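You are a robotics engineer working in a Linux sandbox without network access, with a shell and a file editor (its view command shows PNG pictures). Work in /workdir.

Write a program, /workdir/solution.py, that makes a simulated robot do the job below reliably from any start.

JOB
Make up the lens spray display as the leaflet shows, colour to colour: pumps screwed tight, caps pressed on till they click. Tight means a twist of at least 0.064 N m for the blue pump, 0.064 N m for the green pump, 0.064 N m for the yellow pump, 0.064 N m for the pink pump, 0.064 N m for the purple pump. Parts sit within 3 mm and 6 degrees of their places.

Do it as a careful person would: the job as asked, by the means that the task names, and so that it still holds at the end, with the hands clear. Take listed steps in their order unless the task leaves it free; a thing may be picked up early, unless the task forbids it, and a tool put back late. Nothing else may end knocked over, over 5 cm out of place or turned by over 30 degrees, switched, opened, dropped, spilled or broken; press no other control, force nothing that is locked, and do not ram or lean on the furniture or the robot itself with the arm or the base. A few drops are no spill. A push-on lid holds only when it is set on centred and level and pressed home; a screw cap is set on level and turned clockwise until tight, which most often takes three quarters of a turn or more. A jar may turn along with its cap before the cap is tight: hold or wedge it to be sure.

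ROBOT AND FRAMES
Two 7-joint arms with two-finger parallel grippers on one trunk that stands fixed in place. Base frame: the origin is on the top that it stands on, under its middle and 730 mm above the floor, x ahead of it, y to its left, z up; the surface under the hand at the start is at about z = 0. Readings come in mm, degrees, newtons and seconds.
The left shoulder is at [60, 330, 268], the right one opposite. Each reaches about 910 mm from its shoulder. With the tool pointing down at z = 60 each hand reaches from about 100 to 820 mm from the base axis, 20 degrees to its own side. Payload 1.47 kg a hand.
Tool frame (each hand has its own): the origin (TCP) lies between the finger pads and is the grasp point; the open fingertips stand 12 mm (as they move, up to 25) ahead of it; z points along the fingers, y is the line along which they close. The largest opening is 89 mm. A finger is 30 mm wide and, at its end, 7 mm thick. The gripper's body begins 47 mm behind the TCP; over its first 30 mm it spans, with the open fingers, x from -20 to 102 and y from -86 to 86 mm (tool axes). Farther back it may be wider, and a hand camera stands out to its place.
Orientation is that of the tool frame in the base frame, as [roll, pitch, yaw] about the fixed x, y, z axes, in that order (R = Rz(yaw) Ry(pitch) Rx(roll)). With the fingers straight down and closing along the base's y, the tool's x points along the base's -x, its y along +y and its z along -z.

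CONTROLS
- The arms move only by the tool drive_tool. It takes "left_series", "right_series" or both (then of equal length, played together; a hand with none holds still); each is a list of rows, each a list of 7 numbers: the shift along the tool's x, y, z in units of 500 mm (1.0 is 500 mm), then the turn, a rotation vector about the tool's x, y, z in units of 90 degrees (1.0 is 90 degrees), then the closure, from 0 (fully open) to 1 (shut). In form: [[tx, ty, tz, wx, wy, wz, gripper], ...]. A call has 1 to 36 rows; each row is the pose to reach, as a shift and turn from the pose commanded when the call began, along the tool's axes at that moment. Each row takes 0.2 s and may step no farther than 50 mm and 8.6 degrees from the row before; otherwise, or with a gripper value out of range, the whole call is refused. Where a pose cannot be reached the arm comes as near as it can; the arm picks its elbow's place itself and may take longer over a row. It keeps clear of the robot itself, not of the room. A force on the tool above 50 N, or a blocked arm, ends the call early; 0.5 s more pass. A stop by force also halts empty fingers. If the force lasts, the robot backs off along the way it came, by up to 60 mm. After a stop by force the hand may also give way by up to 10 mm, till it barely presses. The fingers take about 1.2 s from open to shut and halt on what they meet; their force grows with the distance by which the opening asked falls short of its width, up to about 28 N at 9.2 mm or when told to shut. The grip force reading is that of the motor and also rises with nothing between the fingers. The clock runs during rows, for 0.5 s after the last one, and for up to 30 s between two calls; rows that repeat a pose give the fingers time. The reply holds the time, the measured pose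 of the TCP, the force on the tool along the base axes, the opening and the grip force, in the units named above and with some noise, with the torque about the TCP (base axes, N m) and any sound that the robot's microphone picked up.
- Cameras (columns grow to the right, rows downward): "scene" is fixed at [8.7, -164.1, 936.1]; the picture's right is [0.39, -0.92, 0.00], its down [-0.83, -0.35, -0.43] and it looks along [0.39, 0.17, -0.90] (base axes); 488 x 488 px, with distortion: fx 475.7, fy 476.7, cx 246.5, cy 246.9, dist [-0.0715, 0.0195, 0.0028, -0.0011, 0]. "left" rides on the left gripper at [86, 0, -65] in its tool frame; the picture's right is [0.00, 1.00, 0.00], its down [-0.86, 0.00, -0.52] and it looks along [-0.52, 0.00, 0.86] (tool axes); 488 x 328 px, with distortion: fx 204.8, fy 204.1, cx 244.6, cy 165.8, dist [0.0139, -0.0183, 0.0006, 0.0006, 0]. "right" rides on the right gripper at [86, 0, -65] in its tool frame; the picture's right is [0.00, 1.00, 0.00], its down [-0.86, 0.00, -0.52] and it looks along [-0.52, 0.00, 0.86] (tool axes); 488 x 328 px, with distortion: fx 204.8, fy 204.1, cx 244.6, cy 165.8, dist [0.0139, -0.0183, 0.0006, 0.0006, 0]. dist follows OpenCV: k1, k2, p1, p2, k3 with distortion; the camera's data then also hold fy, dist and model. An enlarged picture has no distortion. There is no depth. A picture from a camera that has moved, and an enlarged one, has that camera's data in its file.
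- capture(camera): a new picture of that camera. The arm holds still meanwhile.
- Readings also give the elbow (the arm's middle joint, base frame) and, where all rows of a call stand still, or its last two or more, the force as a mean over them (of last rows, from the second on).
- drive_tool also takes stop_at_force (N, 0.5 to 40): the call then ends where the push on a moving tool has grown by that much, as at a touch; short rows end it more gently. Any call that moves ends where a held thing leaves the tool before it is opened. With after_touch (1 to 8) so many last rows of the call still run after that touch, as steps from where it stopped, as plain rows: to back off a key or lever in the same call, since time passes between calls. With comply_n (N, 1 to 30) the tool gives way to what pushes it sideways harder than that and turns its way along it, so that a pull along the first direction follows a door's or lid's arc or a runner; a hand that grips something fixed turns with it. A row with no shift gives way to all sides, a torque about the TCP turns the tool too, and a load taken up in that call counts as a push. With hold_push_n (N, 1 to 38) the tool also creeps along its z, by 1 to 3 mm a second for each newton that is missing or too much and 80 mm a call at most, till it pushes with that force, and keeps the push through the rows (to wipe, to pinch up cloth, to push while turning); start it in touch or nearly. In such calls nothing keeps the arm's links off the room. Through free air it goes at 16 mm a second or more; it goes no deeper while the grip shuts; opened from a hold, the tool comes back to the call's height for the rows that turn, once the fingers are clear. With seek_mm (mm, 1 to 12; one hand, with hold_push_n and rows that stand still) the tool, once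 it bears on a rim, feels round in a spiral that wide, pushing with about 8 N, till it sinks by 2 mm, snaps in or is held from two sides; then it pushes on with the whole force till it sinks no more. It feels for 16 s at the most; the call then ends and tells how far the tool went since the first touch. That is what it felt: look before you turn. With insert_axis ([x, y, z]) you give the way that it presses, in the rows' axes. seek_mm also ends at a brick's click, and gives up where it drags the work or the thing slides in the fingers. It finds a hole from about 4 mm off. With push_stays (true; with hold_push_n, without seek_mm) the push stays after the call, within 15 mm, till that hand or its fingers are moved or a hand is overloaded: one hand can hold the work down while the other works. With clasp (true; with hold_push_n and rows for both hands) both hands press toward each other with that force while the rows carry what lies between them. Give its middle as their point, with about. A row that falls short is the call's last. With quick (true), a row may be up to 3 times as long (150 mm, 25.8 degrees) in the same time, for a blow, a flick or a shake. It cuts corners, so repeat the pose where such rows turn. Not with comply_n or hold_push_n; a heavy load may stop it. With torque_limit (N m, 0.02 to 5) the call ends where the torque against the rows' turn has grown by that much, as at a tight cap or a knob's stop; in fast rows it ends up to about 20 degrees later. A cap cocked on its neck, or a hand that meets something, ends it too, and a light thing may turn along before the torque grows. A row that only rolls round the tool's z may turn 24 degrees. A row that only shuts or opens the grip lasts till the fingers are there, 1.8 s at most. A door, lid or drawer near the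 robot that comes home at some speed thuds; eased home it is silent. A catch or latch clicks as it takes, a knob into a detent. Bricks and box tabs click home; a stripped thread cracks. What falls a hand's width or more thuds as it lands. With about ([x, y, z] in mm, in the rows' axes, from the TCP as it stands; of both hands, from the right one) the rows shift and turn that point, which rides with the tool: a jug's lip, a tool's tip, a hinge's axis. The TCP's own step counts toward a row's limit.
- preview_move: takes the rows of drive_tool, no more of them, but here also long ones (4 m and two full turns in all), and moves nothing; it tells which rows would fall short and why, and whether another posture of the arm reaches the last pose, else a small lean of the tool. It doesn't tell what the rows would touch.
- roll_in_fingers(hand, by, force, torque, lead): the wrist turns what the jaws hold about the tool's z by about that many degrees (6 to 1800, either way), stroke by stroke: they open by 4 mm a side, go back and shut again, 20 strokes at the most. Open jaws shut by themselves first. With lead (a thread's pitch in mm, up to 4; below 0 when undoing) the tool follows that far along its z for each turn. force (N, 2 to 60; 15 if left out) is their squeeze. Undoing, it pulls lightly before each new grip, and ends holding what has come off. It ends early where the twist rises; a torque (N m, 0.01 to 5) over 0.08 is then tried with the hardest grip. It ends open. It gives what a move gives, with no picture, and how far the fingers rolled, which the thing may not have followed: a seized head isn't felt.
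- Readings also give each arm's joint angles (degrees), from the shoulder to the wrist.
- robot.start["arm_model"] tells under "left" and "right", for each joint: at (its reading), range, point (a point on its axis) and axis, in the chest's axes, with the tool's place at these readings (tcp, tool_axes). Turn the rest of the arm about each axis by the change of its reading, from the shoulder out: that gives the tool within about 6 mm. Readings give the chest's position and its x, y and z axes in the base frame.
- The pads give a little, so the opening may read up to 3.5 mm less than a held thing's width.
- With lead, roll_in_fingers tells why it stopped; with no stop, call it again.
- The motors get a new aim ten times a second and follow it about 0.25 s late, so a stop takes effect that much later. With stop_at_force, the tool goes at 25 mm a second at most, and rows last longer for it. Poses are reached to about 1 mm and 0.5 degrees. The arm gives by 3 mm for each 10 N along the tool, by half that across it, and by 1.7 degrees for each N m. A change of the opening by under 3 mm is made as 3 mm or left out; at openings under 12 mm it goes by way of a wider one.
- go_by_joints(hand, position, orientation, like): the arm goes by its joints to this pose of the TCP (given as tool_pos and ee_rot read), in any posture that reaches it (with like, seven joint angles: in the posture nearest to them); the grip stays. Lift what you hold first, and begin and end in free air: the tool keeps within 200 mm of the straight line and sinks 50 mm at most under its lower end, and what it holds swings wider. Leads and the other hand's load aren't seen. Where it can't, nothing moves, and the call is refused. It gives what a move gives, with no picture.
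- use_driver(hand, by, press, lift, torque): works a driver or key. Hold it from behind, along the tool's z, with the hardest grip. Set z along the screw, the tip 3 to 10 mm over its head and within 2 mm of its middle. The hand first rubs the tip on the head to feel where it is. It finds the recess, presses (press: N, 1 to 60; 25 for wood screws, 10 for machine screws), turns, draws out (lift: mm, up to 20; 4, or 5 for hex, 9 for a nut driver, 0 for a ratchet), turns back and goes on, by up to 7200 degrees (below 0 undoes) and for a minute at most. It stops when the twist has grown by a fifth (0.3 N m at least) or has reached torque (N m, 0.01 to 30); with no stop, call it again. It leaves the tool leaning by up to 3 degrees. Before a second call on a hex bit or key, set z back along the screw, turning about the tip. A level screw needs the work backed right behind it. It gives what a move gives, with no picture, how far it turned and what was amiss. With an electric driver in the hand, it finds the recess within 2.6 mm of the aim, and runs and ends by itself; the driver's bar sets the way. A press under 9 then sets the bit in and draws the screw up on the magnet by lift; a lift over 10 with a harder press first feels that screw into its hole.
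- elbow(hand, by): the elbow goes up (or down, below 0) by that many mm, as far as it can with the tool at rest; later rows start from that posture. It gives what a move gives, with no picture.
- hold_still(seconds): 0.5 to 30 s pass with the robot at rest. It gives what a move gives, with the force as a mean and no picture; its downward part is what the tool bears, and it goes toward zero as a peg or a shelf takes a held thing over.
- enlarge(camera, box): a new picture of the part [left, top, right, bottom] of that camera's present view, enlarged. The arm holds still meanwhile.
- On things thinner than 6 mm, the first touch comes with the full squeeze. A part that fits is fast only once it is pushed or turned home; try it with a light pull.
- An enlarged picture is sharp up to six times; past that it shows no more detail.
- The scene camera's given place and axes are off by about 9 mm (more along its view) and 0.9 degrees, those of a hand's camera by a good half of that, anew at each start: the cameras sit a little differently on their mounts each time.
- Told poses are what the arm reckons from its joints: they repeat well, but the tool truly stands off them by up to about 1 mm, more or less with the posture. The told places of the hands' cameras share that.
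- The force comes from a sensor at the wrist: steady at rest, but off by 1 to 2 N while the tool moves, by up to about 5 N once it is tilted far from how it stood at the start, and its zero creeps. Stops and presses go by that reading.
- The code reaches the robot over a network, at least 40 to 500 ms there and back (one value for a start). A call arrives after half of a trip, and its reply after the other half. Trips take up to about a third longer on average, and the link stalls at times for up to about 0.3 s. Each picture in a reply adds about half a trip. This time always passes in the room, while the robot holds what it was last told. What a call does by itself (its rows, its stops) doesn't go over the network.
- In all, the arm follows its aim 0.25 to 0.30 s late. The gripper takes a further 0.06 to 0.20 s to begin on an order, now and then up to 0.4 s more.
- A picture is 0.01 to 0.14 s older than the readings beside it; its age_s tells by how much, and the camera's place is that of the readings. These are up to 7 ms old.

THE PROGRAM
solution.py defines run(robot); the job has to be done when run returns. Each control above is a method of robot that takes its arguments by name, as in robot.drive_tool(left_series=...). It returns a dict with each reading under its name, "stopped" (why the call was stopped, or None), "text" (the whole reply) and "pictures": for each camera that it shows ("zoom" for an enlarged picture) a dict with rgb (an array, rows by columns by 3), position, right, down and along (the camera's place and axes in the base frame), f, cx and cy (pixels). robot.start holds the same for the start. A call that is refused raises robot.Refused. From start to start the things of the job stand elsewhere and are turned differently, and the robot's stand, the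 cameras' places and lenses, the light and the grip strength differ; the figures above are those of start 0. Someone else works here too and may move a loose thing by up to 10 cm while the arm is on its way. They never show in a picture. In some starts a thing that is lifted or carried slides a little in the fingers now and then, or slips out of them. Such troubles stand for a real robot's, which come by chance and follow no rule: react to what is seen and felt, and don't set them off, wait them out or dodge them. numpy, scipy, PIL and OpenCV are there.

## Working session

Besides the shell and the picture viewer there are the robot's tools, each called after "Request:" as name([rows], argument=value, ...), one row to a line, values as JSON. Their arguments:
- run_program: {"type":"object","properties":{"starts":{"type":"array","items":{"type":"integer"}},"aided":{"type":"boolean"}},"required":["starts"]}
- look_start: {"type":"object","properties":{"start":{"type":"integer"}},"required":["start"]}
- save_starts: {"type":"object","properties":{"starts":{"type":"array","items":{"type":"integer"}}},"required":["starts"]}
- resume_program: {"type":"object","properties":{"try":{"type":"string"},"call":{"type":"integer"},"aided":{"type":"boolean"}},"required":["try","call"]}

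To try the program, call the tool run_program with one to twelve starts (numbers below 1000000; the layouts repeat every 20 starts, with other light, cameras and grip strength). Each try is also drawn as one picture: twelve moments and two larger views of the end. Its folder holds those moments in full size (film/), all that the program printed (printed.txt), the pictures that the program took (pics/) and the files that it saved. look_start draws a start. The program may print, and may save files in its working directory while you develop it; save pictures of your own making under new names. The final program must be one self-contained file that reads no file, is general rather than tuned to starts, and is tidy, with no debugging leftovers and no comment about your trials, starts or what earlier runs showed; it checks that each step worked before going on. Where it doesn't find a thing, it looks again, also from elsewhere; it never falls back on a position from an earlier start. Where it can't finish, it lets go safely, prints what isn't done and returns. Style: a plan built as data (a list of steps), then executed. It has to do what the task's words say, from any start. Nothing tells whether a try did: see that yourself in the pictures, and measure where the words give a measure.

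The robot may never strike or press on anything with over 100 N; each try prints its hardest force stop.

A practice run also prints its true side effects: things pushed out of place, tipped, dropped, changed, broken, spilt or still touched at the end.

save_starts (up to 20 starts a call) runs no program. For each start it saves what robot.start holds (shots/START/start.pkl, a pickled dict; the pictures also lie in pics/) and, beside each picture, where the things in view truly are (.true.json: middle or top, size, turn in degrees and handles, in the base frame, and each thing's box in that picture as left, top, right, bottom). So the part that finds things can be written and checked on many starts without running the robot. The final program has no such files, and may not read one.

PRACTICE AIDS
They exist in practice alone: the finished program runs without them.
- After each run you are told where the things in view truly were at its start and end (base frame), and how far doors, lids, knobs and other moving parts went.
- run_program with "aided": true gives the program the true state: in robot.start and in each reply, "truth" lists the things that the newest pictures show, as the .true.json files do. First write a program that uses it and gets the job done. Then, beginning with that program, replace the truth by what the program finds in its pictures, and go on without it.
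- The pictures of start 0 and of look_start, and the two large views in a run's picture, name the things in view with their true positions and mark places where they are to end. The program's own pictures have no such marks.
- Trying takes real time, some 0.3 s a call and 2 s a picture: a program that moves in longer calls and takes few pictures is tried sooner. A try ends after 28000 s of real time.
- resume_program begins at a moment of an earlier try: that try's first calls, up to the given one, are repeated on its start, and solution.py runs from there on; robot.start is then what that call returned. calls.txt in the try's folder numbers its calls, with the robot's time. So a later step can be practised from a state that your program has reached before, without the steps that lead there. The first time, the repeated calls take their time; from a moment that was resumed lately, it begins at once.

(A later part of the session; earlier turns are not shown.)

```bash
cd /workdir; cat src/h_handling.py; cat /tmp/s3.py
```

```text
# ---------------------------------------------------------------- taking and putting down

def take(bench, way, thing, *onward):
    """Goes over a thing, looks where it is now, and shuts the fingers on it."""
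    hand, planned = way.hand, thing.pose @ way.grasp
    hand.grip(best_opening(bench, hand, thing, planned))
    bench.travel(hand, reaching(bench, hand, thing, planned, *onward))
    views = (bench.look_with_both if is_lying_pump(thing) else bench.look)(hand, apply(thing.pose, thing.corners))
    bench.refind(thing, views)
    bench.watch(views, thing)
    tool = thing.pose @ way.grasp
    if thing.lost or differ(planned, tool, 10, 10):
        raise Trouble(f"the {thing} is not where it was")
    if bench.space(hand, hand.width, thing).hand_gap([tool])[0] < 0.5:
        raise Trouble(f"there is less room round the {thing} than it seemed")
    if hand.line(*down_to(tool), stop_at_force=5)["stopped"]:
        if differ(hand.pose, tool, 3, 2):
            thing.failed, thing.lost = (*thing.failed, tool), True
            raise Trouble(f"the hand did not get down to the {thing}")
        hand.rise(1.5)
    error, opening = inverse(tool) @ hand.pose, hand.width
    hand.grip(0)
    if not fills(thing, hand):
        thing.failed, thing.lost = (*thing.failed, tool), True
        hand.grip(opening)
        raise Trouble(f"the fingers did not shut on the {thing} as they should")
    hand.load, hand.grasp = thing, way.grasp @ shift(error[0, 3], 0, error[2, 3])


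def fills(thing, hand):
    """Whether the fingers stand as they do when they hold this thing."""
    width = GRIPS[thing.kind].width
    return max(1.2, width - 4) < hand.width < width + 2.5


def lift(bench, way, thing):
    take(bench, way, thing)
    for rider in bench.riders(thing):
        rider.base = None
    expect_free(way.hand.line(down_to(way.hand.pose)[0]))
    check_load(way.hand)


def bring(bench, hand, goals):
    """Carries the load to where it hangs over the best of the goals, and gives that goal."""
    part = hand.load
    way = best_way(bench, part, goals, AMPLE_GAP) or best_way(bench, part, goals, LEAST_GAP)
    if way is None:
        raise Trouble(f"the {part} cannot be put there as it is held")
    bench.travel(hand, reaching(bench, hand, part, way.goal @ hand.grasp))
    return way.goal


def check_load(hand):
    if not fills(hand.load, hand):
        raise Trouble(f"the {hand.load} has left the fingers")


def note_slide(bench, hand):
    """Looks from two sides how the load sits in the fingers by now."""
    views = bench.look_with_both(hand, apply(hand.load_pose, hand.load.corners))
    hand.grasp = match_in_hand(views[1::2], hand.load, hand.pose, hand.grasp, bench.solids())


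def let_go(bench, hand, pose):
    """Opens the fingers on a load that has come to rest at a pose, and draws the hand back."""
    thing = hand.load
    hand.grip(best_opening(bench, hand, thing, hand.pose))
    bench.move(thing, pose)
    hand.load, thing.failed = None, ()
    expect_free(hand.rise(HOVER))


def put_down(bench, hand, goals):
    """Sets the load down at one of the goals, and looks how it has come to rest."""
    part, goal = hand.load, bring(bench, hand, goals)
    check_load(hand)
    bench.watch(bench.look(hand))
    end = goal @ hand.grasp
    if not hand.line(shift(z=HOVER) @ end, shift(z=15) @ end, stop_at_force=4)["stopped"]:
        hand.line(shift(z=-4) @ end, pace=2, stop_at_force=2.5)
    if hand.height > end[2, 3] + 25:
        raise Trouble(f"the {part} met something before it was down")
    let_go(bench, hand, goal)
    bench.refind(part, bench.look(hand, apply(goal, part.corners)), SURE)


def unload(bench, hand):
    """Frees a hand: its load goes where it came from or to an open place, if need be just as it is held."""
    part = hand.load
    places = [part.pose] + [place for place in islice(resting_places(bench, part), 10) if bench.rng.random() < 0.6]
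    goals = np.vstack([spins(part, place) for place in places])
    if best_way(bench, part, goals, LEAST_GAP) is None:
        goals = np.array([flat(x, y) @ aim(yaw) @ inverse(hand.grasp)
                          for x, y, _ in open_spots(bench, part) for yaw in range(0, 360, 90)])
        low = min(apply(goals[0], part.corners)[:, 2].min(), (goals[0] @ hand.grasp)[2, 3] - 27)
        goals = shift(z=1 - low) @ goals
    put_down(bench, hand, goals)


def lay_aside(bench, part, least_gap, onward=None):
    """Moves a part to an open place, one from which it can go on to the onward goals; tells whether it could."""
    if not len(pick_costs(bench.solids(part), part, least_gap)[0]):
        return False
    for place in islice(resting_places(bench, part), 14):
        goals = spins(part, place)
        way = best_way(bench, part, goals, least_gap)
        if way and (onward is None or part.pose[2, 2] < -0.7 or best_way(bench, part, onward, least_gap, place)):
            lift(bench, way, part)
            put_down(bench, way.hand, goals)
            return True
    return False


def slide_holder(bench, goal):
    """Slides the pump holder over the table; tells whether a hand could."""
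    holder = bench.holder
    way = best_way(bench, holder, goal[None], LEAST_GAP)
    if way is None or not len(reaching(bench, way.hand, holder, holder.pose @ way.grasp, goal @ way.grasp)):
        return False
    hand = way.hand
    take(bench, way, holder, goal @ way.grasp)
    if bench.holder_home is None:
        bench.holder_home = holder.pose
    hand.rise(2.5)
    hand.line(shift(z=2.5) @ goal @ hand.grasp, pace=5, turn_pace=1.5, stop_at_force=7)
    hand.rise(-3)
    let_go(bench, hand, flat(*hand.load_pose[:2, 3], heading(hand.load_pose[:, 0])))
    views = bench.look(hand)
    bench.refind(holder, views)
    bench.watch(views, holder)
    return True


def make_room(bench, part, least_gap):
    """Moves the holder or a loose part that keeps the fingers from a part; tells whether it did."""
    holder = bench.holder
    picks, costs = (values[:60] for values in pick_costs(bench.solids(part, holder), part, least_gap))
    carries = any(other.pose[2, 3] > HOLDER_HEIGHT - 5 for other in bench.parts.values() if not (other.base or other.lost))
    if len(picks) and not carries and np.isinf(crowding(holder.solids(), part, picks, least_gap)).any():
        poses, travel = slides(bench)
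        totals = travel / 12 + [(costs + crowding(holder.solids(pose), part, picks, least_gap)).min() for pose in poses]
        for k in np.argsort(totals)[:4]:
            if np.isfinite(totals[k]) and travel[k] and slide_holder(bench, poses[k]):
                return True
    loose = [other for other in bench.parts.values() if not (other is part or other.base or other.lost)]
    for other in sorted(loose, key=lambda other: norm(other.pose[:3, 3] - part.pose[:3, 3]))[:2]:
        if len(pick_costs(bench.solids(part, other), part, least_gap)[0]) and lay_aside(bench, other, least_gap):
            return True
    return False


def fetch(bench, part, goals, insist):
    """Takes up a part so that it can go to one of the goals, and gives the hand. If it is hard to get at,
    that is put off, unless insist is set: then it is first laid elsewhere, or room is made."""
    for hand in bench.hands:
        if hand.load is part:
            return hand
    if part.lost:
        raise Trouble(f"the {part} is not found")
    for least_gap in (AMPLE_GAP, LEAST_GAP):
        for _ in range(3):
            if way := best_way(bench, part, goals, least_gap):
                lift(bench, way, part)
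                return way.hand
            if not insist:
                raise Trouble(f"the {part} is hard to get at")
            if part is bench.card or not (lay_aside(bench, part, least_gap, goals) or make_room(bench, part, least_gap)):
                break
    raise Trouble(f"no hand can get at the {part}")


# ---------------------------------------------------------------- fitting parts to the display

@dataclass
class Seat:
    """How high over its pocket's floor a kind of part is let go, and how far it has gone in by then.

    A stout part that meets a rim feels round for the opening. A slender one would tip in the fingers;
    it is raised and tried again a little to one side, the way it can slide between the pads."""
    height: float
    depth: float
    feels: bool = True
    asides: tuple = (0, 0, 0)


SEATS = {"bottle": Seat(0, 20),
         "pump": Seat(BOTTLE_HEIGHT, TUBE_LENGTH, False, (0, 4, -4)),
         "cap": Seat(SHOULDER + COLLAR_HEIGHT, PUMP_HEIGHT - COLLAR_HEIGHT)}


def seat_of(part):
    """Where a part is let go, in the block's frame."""
    return SLOT if part.kind == "card" else POCKETS[part.colour] @ shift(z=SEATS[part.kind].height)


def sight_block(bench, hand, views):
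    """The block's pose as the hand that took the views has to take it, the arm's own small errors included.
    Where they show it poorly, the other hand looks too."""
    block = bench.block
    if match_in_place(views, block, bench.hiders(block))[0] < SURE:
        bench.refind(block, views + bench.look(bench.other(hand), apply(block.pose, block.corners)), 0.25)
    else:
        bench.refind(block, views)
    if block.lost:
        raise Trouble("the block is not where it was")
    return fit(views, block.edges, block.pose, (2, 2, 0.7, 0.15, 0.15, 1), (2.5, 1.5, 1), bench.hiders(block))


def hang_over_seat(bench, hand):
    """Carries the load over its seat, wherever the block is by now; gives its goal in the block's frame."""
    for _ in range(3):
        before = bench.block.pose
        goal = inverse(before) @ bring(bench, hand, spins(hand.load, before @ seat_of(hand.load)))
        views = bench.look(hand)
        sight_block(bench, hand, views)
        bench.watch(views, bench.block)
        if not differ(before, bench.block.pose, 10, 5):
            return goal
    raise Trouble("the block does not stay in its place")


def insert(bench, hand):
    """Lowers the load into its seat till it bears; gives its pose there and what was heard."""
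    part, seat = hand.load, SEATS[hand.load.kind]
    goal = hang_over_seat(bench, hand)
    for aside in seat.asides:
        over = shift(z=seat.depth + 10) @ bench.block.pose @ goal
        above = shift(z=max(0, hand.height - (over @ hand.grasp)[2, 3])) @ over
        if hand.line(above @ hand.grasp, over @ hand.grasp, stop_at_force=4)["stopped"]:
            hand.rise(10)
        check_load(hand)
        views = bench.look(hand, np.vstack([apply(shift(z=z) @ over, part.corners) for z in (0, -25)]))
        pose = sight_block(bench, hand, views) @ goal
        end = pose @ hand.grasp
        end[:3, 3] += apply(turn(z=heading(end[:, 1]) - 90), (aside, 0, 0))
        heard = hand.line(shift(z=seat.depth + 5) @ end, shift(z=-7) @ end, pace=2.5, stop_at_force=3)["text"]

        def is_short(by):
            return hand.height > end[2, 3] + by and "snap" not in heard

        if seat.feels and is_short(seat.depth / 2):
            heard += hand.rise(end[2, 3] - 7 - hand.height, pace=2, stop_at_force=7)["text"]
        if seat.feels and is_short(seat.depth / 2):
            heard += hand.drive([hand.pose] * 3, hold_push_n=5, seek_mm=3, insert_axis=(-hand.pose[2, :3]).tolist())["text"]
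            heard += hand.rise(end[2, 3] - 7 - hand.height, pace=2.5, stop_at_force=3)["text"]
        check_load(hand)
        if not is_short(max(10, seat.depth / 3)):
            return bench.block.pose @ goal, heard
        hand.rise(end[2, 3] + seat.depth + 12 - hand.height, pace=10)
        if part.kind == "bottle":
            note_slide(bench, hand)
    raise Trouble(f"the {part} does not go into its place")


def offset_from(bench, views, block_pose, part):
    """How well a part on the block is seen at its pose, and how much higher than that it stands."""
    pose = block_pose @ inverse(bench.block.pose) @ part.pose
    guesses = [pose @ shift(z=z) for z in np.arange(-3, 13, 1.5)]
    score, found = match(views, outline(part.kind, part.colour, pale="any"), guesses, (0.6, 0.6, 3, 1, 1, 1),
                         bench.hiders(part), 1.2)
    return score, (inverse(pose) @ found)[2, 3]


def check_seated(bench, views, block_pose, part):
    """Makes sure that a part sits on the block where it should."""
    score, height = offset_from(bench, views, block_pose, part)
    if score < UNLIKELY or abs(height) > 6:
        bench.take_off_block(part)
        raise Trouble(f"the {part} does not sit in its place")


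def confirm(bench, hand, part):
    """Looks whether a part that was let go sits where it should."""
    bench.put_on_block(part)
    views = bench.look(hand, apply(part.pose, part.corners))
    check_seated(bench, views, sight_block(bench, hand, views), part)
exec(open('/workdir/dev/off.py').read())
C=pickle.load(open('/tmp/stance.pkl','rb'))
def mk(dv):
    v=View.__new__(View);v.__dict__.update(dv);h=FH('x');h.__dict__.update(dv['hand']);v.hand=h;return v
for c in C: c['V']=[mk(v) for v in c['V']]
TIP={('030_start56',410),('030_start61',322),('033_start77',328),('033_start77',365),('033_start75',326)}
def visible(E,v,P):
    eye=apply(inverse(P),v.pose[:3,3]);ok=unhidden(eye,E.point,Thing('pump').solids(shift()))
    return Edges(*(x[ok] for x in vars(E).values()))
def report(name,f):
    m=np.array([f(c) for c in C]);t=np.array([(c['d'],c['i']) in TIP for c in C])
    o=np.argsort(-m*~t+t*9)[:6]
    print(name,'tipped',m[t],'flat worst',[(C[k]['d'][-2:],C[k]['i'],round(m[k],2)) for k in o],'med',round(np.median(m[~t]),2),flush=True);return m
if __name__=='__main__':
  for nm,ef in (('all',lambda col:outline('pump',col)),
              ('collar',lambda col:rod(COLLAR_RADIUS,0,16,col)),
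              ('tube',lambda col:rod(1.5,-TUBE_LENGTH,-5,'white','low',2)),
              ('col+tube',lambda col:rod(COLLAR_RADIUS,0,16,col)+rod(1.5,-TUBE_LENGTH,-5,'white','low',2))):
    for give in (.5,1):
        for vs in ((0,),(1,),(0,1)):
            def f(c):
                E=ef(c['col']);s=[np.mean([likeness([c['V'][k]],visible(E,c['V'][k],P),P[None],give=give)[0] for k in vs]) for _,P in c['P']];return s[1]-s[0]
            report(f'{nm} {give} {vs}',f)
```

```bash
cd /workdir; cat src/c_vision.py src/d_models.py
```

```text
# ---------------------------------------------------------------- pictures

# Hue, the difference in hue at which a tint has faded out, and the saturation at which it is full.
TINTS = {"blue": (215, 26, 0.55), "green": (131, 45, 0.42), "yellow": (49, 14, 0.62), "pink": (334, 30, 0.38),
         "purple": (265, 32, 0.42), "wood": (28, 14, 0.35), "navy": (213, 26, 0.42)}
LAYERS = (*TINTS, "white", "dark", "any")


def twist(six):
    """A small move: three shifts and three turns."""
    return shift(*six[:3]) @ turn(*six[3:])


class View:
    """A picture from a hand's camera, split into layers that tell how well each pixel fits a tint."""

    def __init__(self, picture, hand, other_arm):
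        self.hand, self.tool, self.width, self.other_arm = hand, hand.pose, hand.width, other_arm
        self.wide = "dist" in picture
        if hand.mount is None:
            told = shift(*picture["position"])
            told[:3, :3] = Rotation.from_matrix(
                np.transpose([picture[axis] for axis in ("right", "down", "along")])).as_matrix()
            hand.mount = inverse(self.tool) @ told
        self.focal, self.centre = picture["f"], np.array([picture["cx"], picture["cy"]])
        rgb = np.asarray(picture["rgb"], np.float32)
        if self.wide:
            lens = np.array([[self.focal, 0, picture["cx"]], [0, picture["fy"], picture["cy"]], [0, 0, 1]])
            plain = np.array([[self.focal, 0, picture["cx"]], [0, self.focal, picture["cy"]], [0, 0, 1]])
            maps = cv2.initUndistortRectifyMap(lens, np.array(picture["dist"], float), None, plain,
                                               rgb.shape[1::-1], cv2.CV_32FC1)
            rgb = cv2.remap(rgb, *maps, cv2.INTER_CUBIC, borderMode=cv2.BORDER_REPLICATE).clip(0)
        rgb = cv2.GaussianBlur(rgb, (0, 0), 0.7) + 1
        if hand.cast is None:
            ratios = (rgb / rgb[..., 1:2])[rgb[..., 1] > 50]
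            hand.cast = np.median(ratios[abs(ratios - 1).max(1) < 0.2], 0)
        self.rgb = rgb / hand.cast
        hue, saturation, value = cv2.split(cv2.cvtColor(self.rgb, cv2.COLOR_RGB2HSV))
        saturation *= value / (value + 3)
        layers = [np.clip(2 - 2 * abs(wrap(hue - middle)) / spread, 0, 1)
                  * np.clip((saturation / full - 0.35) / 0.65, 0, 1) for middle, spread, full in TINTS.values()]
        layers += [2.5 * np.log(self.rgb.min(2) + 8), -1.5 * np.log(value + 8), 4 * np.log(self.rgb.min(2) + 8)]
        self.layers = np.array(layers, np.float16)
        self.mask()

    @property
    def pose(self):
        return self.tool @ self.hand.mount

    def pixels(self, local):
        """Where points in the camera's frame appear."""
        return self.centre + self.focal * local[..., :2] / np.maximum(local[..., 2:], 1)

    def mask(self, fingers=True):
        """Marks as blind the picture's rim, and what the other arm and the hand's own fingers hide."""
        blind = np.ones(self.rgb.shape[:2], np.uint8)
        blind[2:-2, 2:-2] = 0
        own = hand_spheres(round(self.width))
        own = own[(own[:, 3] < 11) & (abs(own[:, 0]) < 20) & fingers]
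        local = apply(inverse(self.pose), np.vstack([apply(self.tool, own[:, :3]), self.other_arm[:, :3]]))
        for pixel, depth, radius in zip(self.pixels(local), local[:, 2], np.r_[own[:, 3], self.other_arm[:, 3]]):
            if depth > max(25, 2 * radius):
                cv2.circle(blind, pixel.round().astype(int).tolist(), int((radius + 1.5) * self.focal / depth), 1, -1)
        self.blind = blind.astype(bool)

    def cells(self, pixels):
        """The rows and columns nearest to the pixels."""
        height, width = self.blind.shape
        return (np.clip(pixels[..., 1] + 0.5, 0, height - 1).astype(int),
                np.clip(pixels[..., 0] + 0.5, 0, width - 1).astype(int))

    def sees(self, points, solids=()):
        """Which points lie in the picture with nothing in front of them."""
        seen = ~self.blind[self.cells(self.pixels(apply(inverse(self.pose), points)))]
        seen[seen] = unhidden(self.pose[:3, 3], points[seen], solids)
        return seen

    def box_round(self, points):
        """The part of the picture, of its own shape, that holds the points."""
        pixels, size = self.pixels(apply(inverse(self.pose), points)), np.array(self.blind.shape[::-1])
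        half = size / 2 * np.clip(((np.ptp(pixels, axis=0) + 16) / size).max(), 1 / 6, 1)
        middle = np.clip((pixels.min(0) + pixels.max(0)) / 2, half, size - half)
        return np.r_[middle - half, middle + half].round().astype(int).tolist()


def unhidden(eyes, points, solids):
    """Which lines of sight from the eyes to the points pass all the solids."""
    eyes, points = np.broadcast_arrays(eyes, points)
    seen = np.ones(len(points), bool)
    if not len(points):
        return seen
    start, sight = eyes.mean(0), (points - eyes).mean(0)
    spread = max(norm(eyes - start).max(), norm(points - start - sight).max())
    for pose, half, is_round in solids:
        aside = pose[:3, 3] - start
        aside -= sight * np.clip(aside @ sight / (sight @ sight), 0, 1)
        if norm(aside) < spread + norm(half) and seen.any():
            to_solid, half = inverse(pose), half - 1
            eye = apply(to_solid, eyes[seen])
            rays = apply(to_solid, points[seen]) - eye + 1e-9
            faces = (np.array([[-half], [half]]) - eye) / rays
            enter, leave = np.maximum(faces.min(0).max(1), 0), np.minimum(faces.max(0).min(1), 1 - 2 / norm(rays))
            passes = enter > leave
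            if is_round:
                nearest = np.clip(-(eye * rays)[:, :2].sum(1) / norm(rays[:, :2]) ** 2, enter, leave)
                passes |= norm((eye + nearest[:, None] * rays)[:, :2]) > half[0]
            seen[seen] = passes
    return seen


# ---------------------------------------------------------------- outlines

@dataclass
class Edges:
    """Points on the edges of a shape. An edge shows where its own face is seen and the face beyond it is not."""
    point: np.ndarray
    along: np.ndarray
    face: np.ndarray
    beyond: np.ndarray
    layer: np.ndarray

    def __add__(self, other):
        return Edges(*(np.concatenate(pair) for pair in zip(vars(self).values(), vars(other).values())))

    def above(self, z):
        return Edges(*(values[self.point[:, 2] > z] for values in vars(self).values()))

    def moved(self, pose):
        turned = (v @ pose[:3, :3].T for v in (self.along, self.face, self.beyond))
        return Edges(apply(pose, self.point), *turned, self.layer)

    def shown(self, view, poses, solids=()):
        """The edge points that show at each of the poses: which pose, which point, its place in the camera's
        frame and the way out of its face in the picture."""
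        to_camera = inverse(view.pose) @ poses
        eyes = inverse(to_camera)[:, :3, 3]
        own = eyes @ self.face.T > (self.point * self.face).sum(1)
        which, index = np.nonzero(own & (eyes @ self.beyond.T < (self.point * self.beyond).sum(1)))
        local = np.einsum("nab,nb->na", to_camera[which, :3, :3], self.point[index]) + to_camera[which, :3, 3]
        seen = view.sees(apply(view.pose, local), solids)
        which, index, local = which[seen], index[seen], local[seen]
        out = np.cross(local, np.einsum("nab,nb->na", to_camera[which, :3, :3], self.along[index]))[:, :2]
        return which, index, local, out / (norm(out)[:, None] + 1e-9)


def edge(a, b, face, beyond, tint, spacing):
    """The edge from a to b, which runs anticlockwise round its face."""
    count = max(1, round(norm(b - a) / spacing))
    points = a + (np.arange(count)[:, None] + 0.5) / count * (b - a)
    return Edges(points, *(np.tile(v, (count, 1)) for v in ((b - a) / norm(b - a), face, beyond)),
                 np.full(count, LAYERS.index(tint)))


def joined(parts):
    return sum(parts[1:], parts[0])


def mark(corners, z, tint, spacing=5):
    """A patch of a tint that faces up."""
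    up, ring = np.array([0, 0, 1.0]), np.c_[corners, np.full(len(corners), z)]
    return joined([edge(a, b, up, -up, tint, spacing) for a, b in zip(ring, np.roll(ring, -1, 0))])


def prism(corners, low, high, tint, spacing=4, ends="both"):
    """An upright prism; ends tells which of its rims are free: "low", "high", "both" or "none"."""
    up = np.array([0, 0, 1.0])
    foot, top = (np.c_[corners, np.full(len(corners), z)] for z in (low, high))
    sides = np.cross(foot - np.roll(foot, 1, 0), up)
    sides /= norm(sides)[:, None]
    lines = [(foot[k - 1], top[k - 1], sides[k - 1], sides[k]) for k in range(len(foot))]
    lines += [(top[k - 1], top[k], up, sides[k]) for k in range(len(foot)) if ends in ("high", "both")]
    lines += [(foot[k], foot[k - 1], -up, sides[k]) for k in range(len(foot)) if ends in ("low", "both")]
    return joined([edge(a, b, one, two, tint, spacing) + edge(b, a, two, one, tint, spacing)
                   for a, b, one, two in lines])


def circle(radius, x=0.0, y=0.0, count=16):
    angles = np.arange(count) * 2 * np.pi / count
    return np.c_[np.cos(angles), np.sin(angles)] * radius * (1 + 3.3 / count ** 2) + (x, y)


def oblong(length, width, x=0.0, y=0.0):
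    return np.array([(1, -1), (1, 1), (-1, 1), (-1, -1)]) * (length / 2, width / 2) + (x, y)


# ---------------------------------------------------------------- matching outlines to pictures

def drop(inner, outer, layer):
    """How much a layer falls across an edge; a face of any tint may as well be the darker side."""
    return np.clip(np.where(layer == LAYERS.index("any"), abs(inner - outer), inner - outer), -1, 1)


def likeness(views, edges, poses, solids=(), give=1.5):
    """For each pose, how well the outline fits the pictures, from 0 to 1. It may be off by give mm."""
    total, weight = np.zeros(len(poses)), np.zeros(len(poses))
    for view in views:
        which, index, local, out = edges.shown(view, poses, solids)
        scale = view.focal / norm(local)
        pixels, step = view.pixels(local), out * np.maximum(1.2, give * scale)[:, None]
        inner, outer = view.cells(pixels - step), view.cells(pixels + 1.5 * step)
        layer = edges.layer[index]
        contrast = drop(view.layers[(layer, *inner)], view.layers[(layer, *outer)], layer)
        worth = np.minimum(scale, 2) ** 2 * ~view.blind[outer]
        total += np.bincount(which, contrast * worth, len(poses))
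        weight += np.bincount(which, worth, len(poses))
    return total / (weight + 8)


def sightings(view, edges, pose, reach, solids=()):
    """Looks for each edge within reach mm of where it should be. For those that are found: the model's point,
    the normal of the plane of sight on which it lies, in the camera's frame, and how sure that is in mm."""
    _, index, local, out = edges.shown(view, pose[None], solids)
    scale = view.focal / norm(local)
    step = np.maximum(0.4, reach * scale / 10)
    pixels = view.pixels(local)[:, None] + out[:, None] * (step[:, None] * np.arange(-15, 16))[..., None]
    if not len(index):
        return np.zeros((0, 3)), np.zeros((0, 3)), np.zeros(0)
    colours = cv2.remap(view.rgb, pixels.astype(np.float32), None, cv2.INTER_LINEAR, borderMode=cv2.BORDER_REPLICATE)
    slope = norm(gaussian_filter1d(colours, 1.0, axis=1, order=1))[:, 4:-4]
    cells = view.cells(pixels)
    layer = edges.layer[index][:, None]
    tint, blind = view.layers[(layer, *cells)].astype(float), view.blind[cells]
    fall = drop(tint[:, :-8], tint[:, 8:], layer).clip(0) * ~(blind[:, :-8] | blind[:, 8:])
    peak = (slope[:, 1:-1] >= slope[:, :-2]) & (slope[:, 1:-1] > slope[:, 2:])
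    merit = peak * (fall * np.sqrt(slope))[:, 1:-1] * (1 - 0.005 * np.arange(-10, 11) ** 2)
    rows, best = np.arange(len(index)), merit.argmax(1) + 1
    before, here, after = (slope[rows, best + k] for k in (-1, 0, 1))
    offset = best - 11 + 0.5 * (before - after) / np.minimum(before - 2 * here + after, -1e-9)
    found = (merit.max(1) > 0) & (fall[rows, best] > 0.15)
    place = (pixels[:, 15] + out * (step * offset)[:, None] - view.centre)[found] / view.focal
    planes = np.c_[out[found], -(out[found] * place).sum(1)]
    return edges.point[index[found]], planes / norm(planes)[:, None], np.hypot(0.35 / scale[found], 0.12)


def misfit(view, pose, points, planes):
    """How far the points are off their planes of sight, and how that changes with a twist of the thing
    and with a twist of the camera."""
    to_camera = inverse(view.pose) @ pose
    local, normals = apply(to_camera, points), planes @ to_camera[:3, :3]
    return ((local * planes).sum(1), np.c_[normals, np.radians(np.cross(points, normals))],
            -np.c_[planes, np.radians(np.cross(local, planes))])


def settle(gaps, slopes, spread, play, done):
    """The change that best closes the gaps, outliers aside. Play tells how far each unknown may lie from
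    its first guess, and done how far it has gone already."""
    play, change = np.maximum(play, 1e-4), np.zeros(len(play))
    for _ in range(6):
        weights = 1 / (spread ** 2 + (gaps + slopes @ change) ** 2)
        change = np.linalg.solve((slopes.T * weights) @ slopes + np.diag(play ** -2),
                                 -(slopes.T * weights) @ gaps - done / play ** 2)
    return change


def fit(views, edges, pose, play, reaches=(6, 4, 2.5, 1.5), solids=()):
    """Moves the pose till the outline lies on the edges in the pictures."""
    done = np.zeros(6)
    for reach in reaches:
        rows = []
        for view in views:
            points, planes, spread = sightings(view, edges, pose, reach, solids)
            rows.append((*misfit(view, pose, points, planes)[:2], np.hypot(spread, reach / 8)))
        change = settle(*map(np.concatenate, zip(*rows)), np.array(play, float), done)
        pose, done = pose @ twist(change), done + change
    return pose


GRID = 4.0
TABLE_X, TABLE_Y = np.arange(-40, 760, GRID), np.arange(-560, 560, GRID)


def plan_view(views, tint, z, solids=()):
    """How much the views agree that there is a tint at this height, over the whole table."""
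    points = np.stack(np.meshgrid(TABLE_X, TABLE_Y, [z]), -1).reshape(-1, 3)
    total, weight = np.zeros(len(points)), np.zeros(len(points))
    for view in views:
        seen = view.sees(points, solids)
        local = apply(inverse(view.pose), points[seen])
        worth = (view.focal / norm(local)) ** 2 * ((view.pose[2, 3] - z) / norm(local)) ** 2
        total[seen] += worth * view.layers[(LAYERS.index(tint), *view.cells(view.pixels(local)))]
        weight[seen] += worth
    return (total / (weight + 0.02)).reshape(len(TABLE_Y), -1).astype(np.float32)


def spots(plan, length, width, count, rim=10):
    """The level poses at which an oblong of this size stands out most in a plan view."""
    span = np.arange(-(n := int((length / 2 + width / 2 + rim) / GRID)), n + 1) * GRID
    x, y = np.meshgrid(span, span)
    yaws = np.arange(0, 180, 180 if length == width else 4)
    scores = []
    for angle in np.radians(yaws):
        out = np.maximum(abs(x * np.cos(angle) + y * np.sin(angle)) - length / 2,
                         abs(y * np.cos(angle) - x * np.sin(angle)) - width / 2)
        inner, outer = out <= 0, (out > 0) & (out <= rim)
        scores.append(cv2.filter2D(plan, -1, inner / inner.sum() - 0.6 * outer / outer.sum()))
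    best = np.max(scores, 0)
    rows, columns = np.nonzero((best == cv2.dilate(best, np.ones((7, 7)))) & (best > 0.05))
    order = np.argsort(-best[rows, columns])[:count]
    yaw = yaws[np.argmax(scores, 0)]
    return [flat(TABLE_X[c], TABLE_Y[r], yaw[r, c]) for r, c in zip(rows[order], columns[order])]


# ---------------------------------------------------------------- the things

# A part's z is its axis. Its origin is the middle of its foot; for a pump, of its collar's foot.
BOTTLE_HEIGHT = 77.0
SHOULDER = 66.0
COLLAR_HEIGHT = 16.0
COLLAR_RADIUS = 11.4
PUMP_HEIGHT = 34.0
TUBE_LENGTH = 48.5
BLOCK_HEIGHT = 28.0
HOLDER_HEIGHT = 56.0
CARD_HEIGHT = 160.0
SLOT_DEPTH = 20.0

# Places in the block's frame.
POCKETS = {colour: shift(50.0 * (k - 2), -12, 8) for k, colour in enumerate(COLOURS)}
SLOT = shift(0, 27, 8)

LEAFLET_SHEET = shift(z=5.5) @ turn(x=60)


def post(radius, low, high):
    return shift(), (-radius, -radius, low), (radius, radius, high), True


# What each kind of thing fills: the frame of each piece, and its low and high corners.
BULK = {
    "block": [(shift(), (-130, -40, 0), (130, 40, BLOCK_HEIGHT))],
    "holder": [(shift(), (-135, -22, 0), (135, 22, HOLDER_HEIGHT))],
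    "stand": [(shift(), (-110, -20, 0), (110, 20, 20))],
    "card": [(shift(), (-100, -1.5, 0), (100, 1.5, CARD_HEIGHT))],
    "leaflet": [(LEAFLET_SHEET, (-210, 0, -8), (210, 297, 0)), (shift(), (-210, 30, 0), (210, 193, 40)),
                (shift(), (-210, 90, 0), (210, 193, 150))],
    "bottle": [(shift(), (-14, -14, 0), (14, 14, SHOULDER)), post(7.8, SHOULDER, BOTTLE_HEIGHT)],
    "pump": [post(COLLAR_RADIUS, 0, COLLAR_HEIGHT), post(7.5, 0, PUMP_HEIGHT), post(1.5, -TUBE_LENGTH, 0)],
    "cap": [post(10, 0, 24)],
}


def rod(radius, low, high, tint, ends="both", spacing=4):
    return prism(circle(radius, count=28 if radius > 9 else 16 if radius > 3 else 8), low, high, tint, spacing, ends)


def card_corner():
    """The foot of the card's end face on the side of its x."""
    out, ring = np.array([1.0, 0, 0]), np.array([(99.4, -1.5, 60), (99.4, -1.5, 0), (99.4, 1.5, 0), (99.4, 1.5, 60)])
    return joined([edge(a, b, out, -out, "white", spacing) for a, b, spacing in zip(ring, ring[1:], (10, 0.3, 10))])


CARD_TOP = mark(oblong(200, 3), CARD_HEIGHT, "white", 8)


@lru_cache(maxsize=None)
def outline(kind, colour=None, filled=(), pale="white"):
    """The edges by which a thing is known in pictures. Filled names the pockets that hold their bottles;
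    pale is the tint in which a pump's white parts show."""
    if kind == "block":
        parts = [prism(oblong(260, 80), 0, BLOCK_HEIGHT, "wood", 16),
                 mark(oblong(203, 4.4, *SLOT[:2, 3]), BLOCK_HEIGHT, "dark", 8)]
        for tint, pocket in POCKETS.items():
            parts += [outline("bottle", tint).moved(pocket).above(BLOCK_HEIGHT + 2) if tint in filled
                      else mark(oblong(29, 29, *pocket[:2, 3]), BLOCK_HEIGHT, "dark", 4),
                      mark(oblong(29, 9, pocket[0, 3], -33.5), BLOCK_HEIGHT, tint, 6)]
    elif kind == "holder":
        parts = [mark(circle(3, 55 * k, count=8), HOLDER_HEIGHT, "dark") for k in range(-2, 3)]
        parts.append(prism(oblong(270, 44), 0, HOLDER_HEIGHT, "wood", 12))
    elif kind == "stand":
        parts = [prism(oblong(220, 40), 0, 20, "wood", 10)]
    elif kind == "card":
        face = joined([mark(oblong(200, 48, 0, 136), 1.5, "navy", 6), mark(oblong(200, 92, 0, 66), 1.5, "white", 12),
                       mark(circle(18, -21, 80), 1.5, "dark"), mark(circle(18, 21, 80), 1.5, "dark")]).moved(turn(x=90))
        parts = [face, face.moved(turn(z=180)), CARD_TOP]
    elif kind == "leaflet":
        parts = [mark(oblong(420, 297, 0, 148.5), 0, "white", 12).moved(LEAFLET_SHEET)]
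    elif kind == "bottle":
        corners = np.vstack([apply(turn(z=90 * k), [(13.8, 12.2, 0), (12.2, 13.8, 0)])[:, :2] for k in range(4)])
        label = mark(oblong(19.6, 32.4), 14.05, "white", 4).moved(shift(z=41.8) @ turn(x=90))
        parts = [prism(corners, 0.8, 64.5, colour, 5), rod(7.8, 70, BOTTLE_HEIGHT, colour, "high"),
                 mark(circle(5.3), BOTTLE_HEIGHT, "dark")] + [label.moved(turn(z=90 * k)) for k in range(4)]
    elif kind == "pump":
        parts = [rod(COLLAR_RADIUS, 0, COLLAR_HEIGHT, colour), rod(7.2, 16.5, 21, pale, "high"),
                 rod(6.6, 24, PUMP_HEIGHT - 0.3, pale), rod(1.5, -TUBE_LENGTH, -5, pale, "low", 8)]
    else:
        parts = [rod(10, 0, 24, colour)]
    return joined(parts)


CAP_MOUTH = mark(circle(8.3), 0, "dark").moved(turn(x=180))
CAP_FLIPPED = shift(z=24) @ turn(x=180)


def finger_edges(width):
    """Those edges of the two open fingers that stand out against the background."""
    tip, pad, (x, y, _) = fingertip(width), width / 2, np.eye(3)
    lines = [((15, pad + 6.3, tip - 1.4), (15, pad + 2.7, tip - 1.4), x, 0.5),
             ((15, pad + 7, tip - 11), (15, pad + 7, tip - 3), x, 1.5),
             ((10, pad, tip - 2), (-10, pad, tip - 2), -y, 3), ((-15, pad, tip - 6), (-15, pad, tip - 26), -y, 3)]
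    mirror = np.array([1, -1, 1])
    lines += [(b * mirror, a * mirror, face * mirror, spacing) for a, b, face, spacing in lines]
    return joined([edge(np.array(a), np.array(b), face, -face, "dark", spacing) for a, b, face, spacing in lines])


@dataclass(eq=False)
class Thing:
    kind: str
    colour: str = None
    pose: np.ndarray = None
    base: object = None         # what it is fixed to, and so moves with
    lost: bool = True           # whether it has to be looked for
    searches: int = 0           # how often it has been looked for in vain
    failed: tuple = ()          # the tool's poses at which taking it went wrong
    filled: tuple = ()          # of the block: the pockets that hold their bottles

    def __str__(self):
        return f"{self.colour or ''} {self.kind}".strip()

    @property
    def edges(self):
        return outline(self.kind, self.colour, self.filled)

    @property
    def corners(self):
        """The corners of its bulk, in its own frame."""
        return np.vstack([apply(frame, list(product(*zip(low, high)))) for frame, low, high, *_ in BULK[self.kind]])

    def solids(self, pose=None):
        pose = self.pose if pose is None else pose
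        return [] if pose is None else [box(pose @ frame, *shape) for frame, *shape in BULK[self.kind]]

    def spheres(self):
        """Small spheres along the edges of its bulk, in its own frame."""
        points = []
        for corners in self.corners.reshape(-1, 8, 3):
            for a, b in ((a, a + step) for a in range(8) for step in (1, 2, 4) if not a & step):
                points += list(np.linspace(corners[a], corners[b], int(norm(corners[a] - corners[b]) / 14) + 2))
        points = np.unique(np.round(points, 1), axis=0)
        return np.c_[points, np.zeros(len(points))]
```

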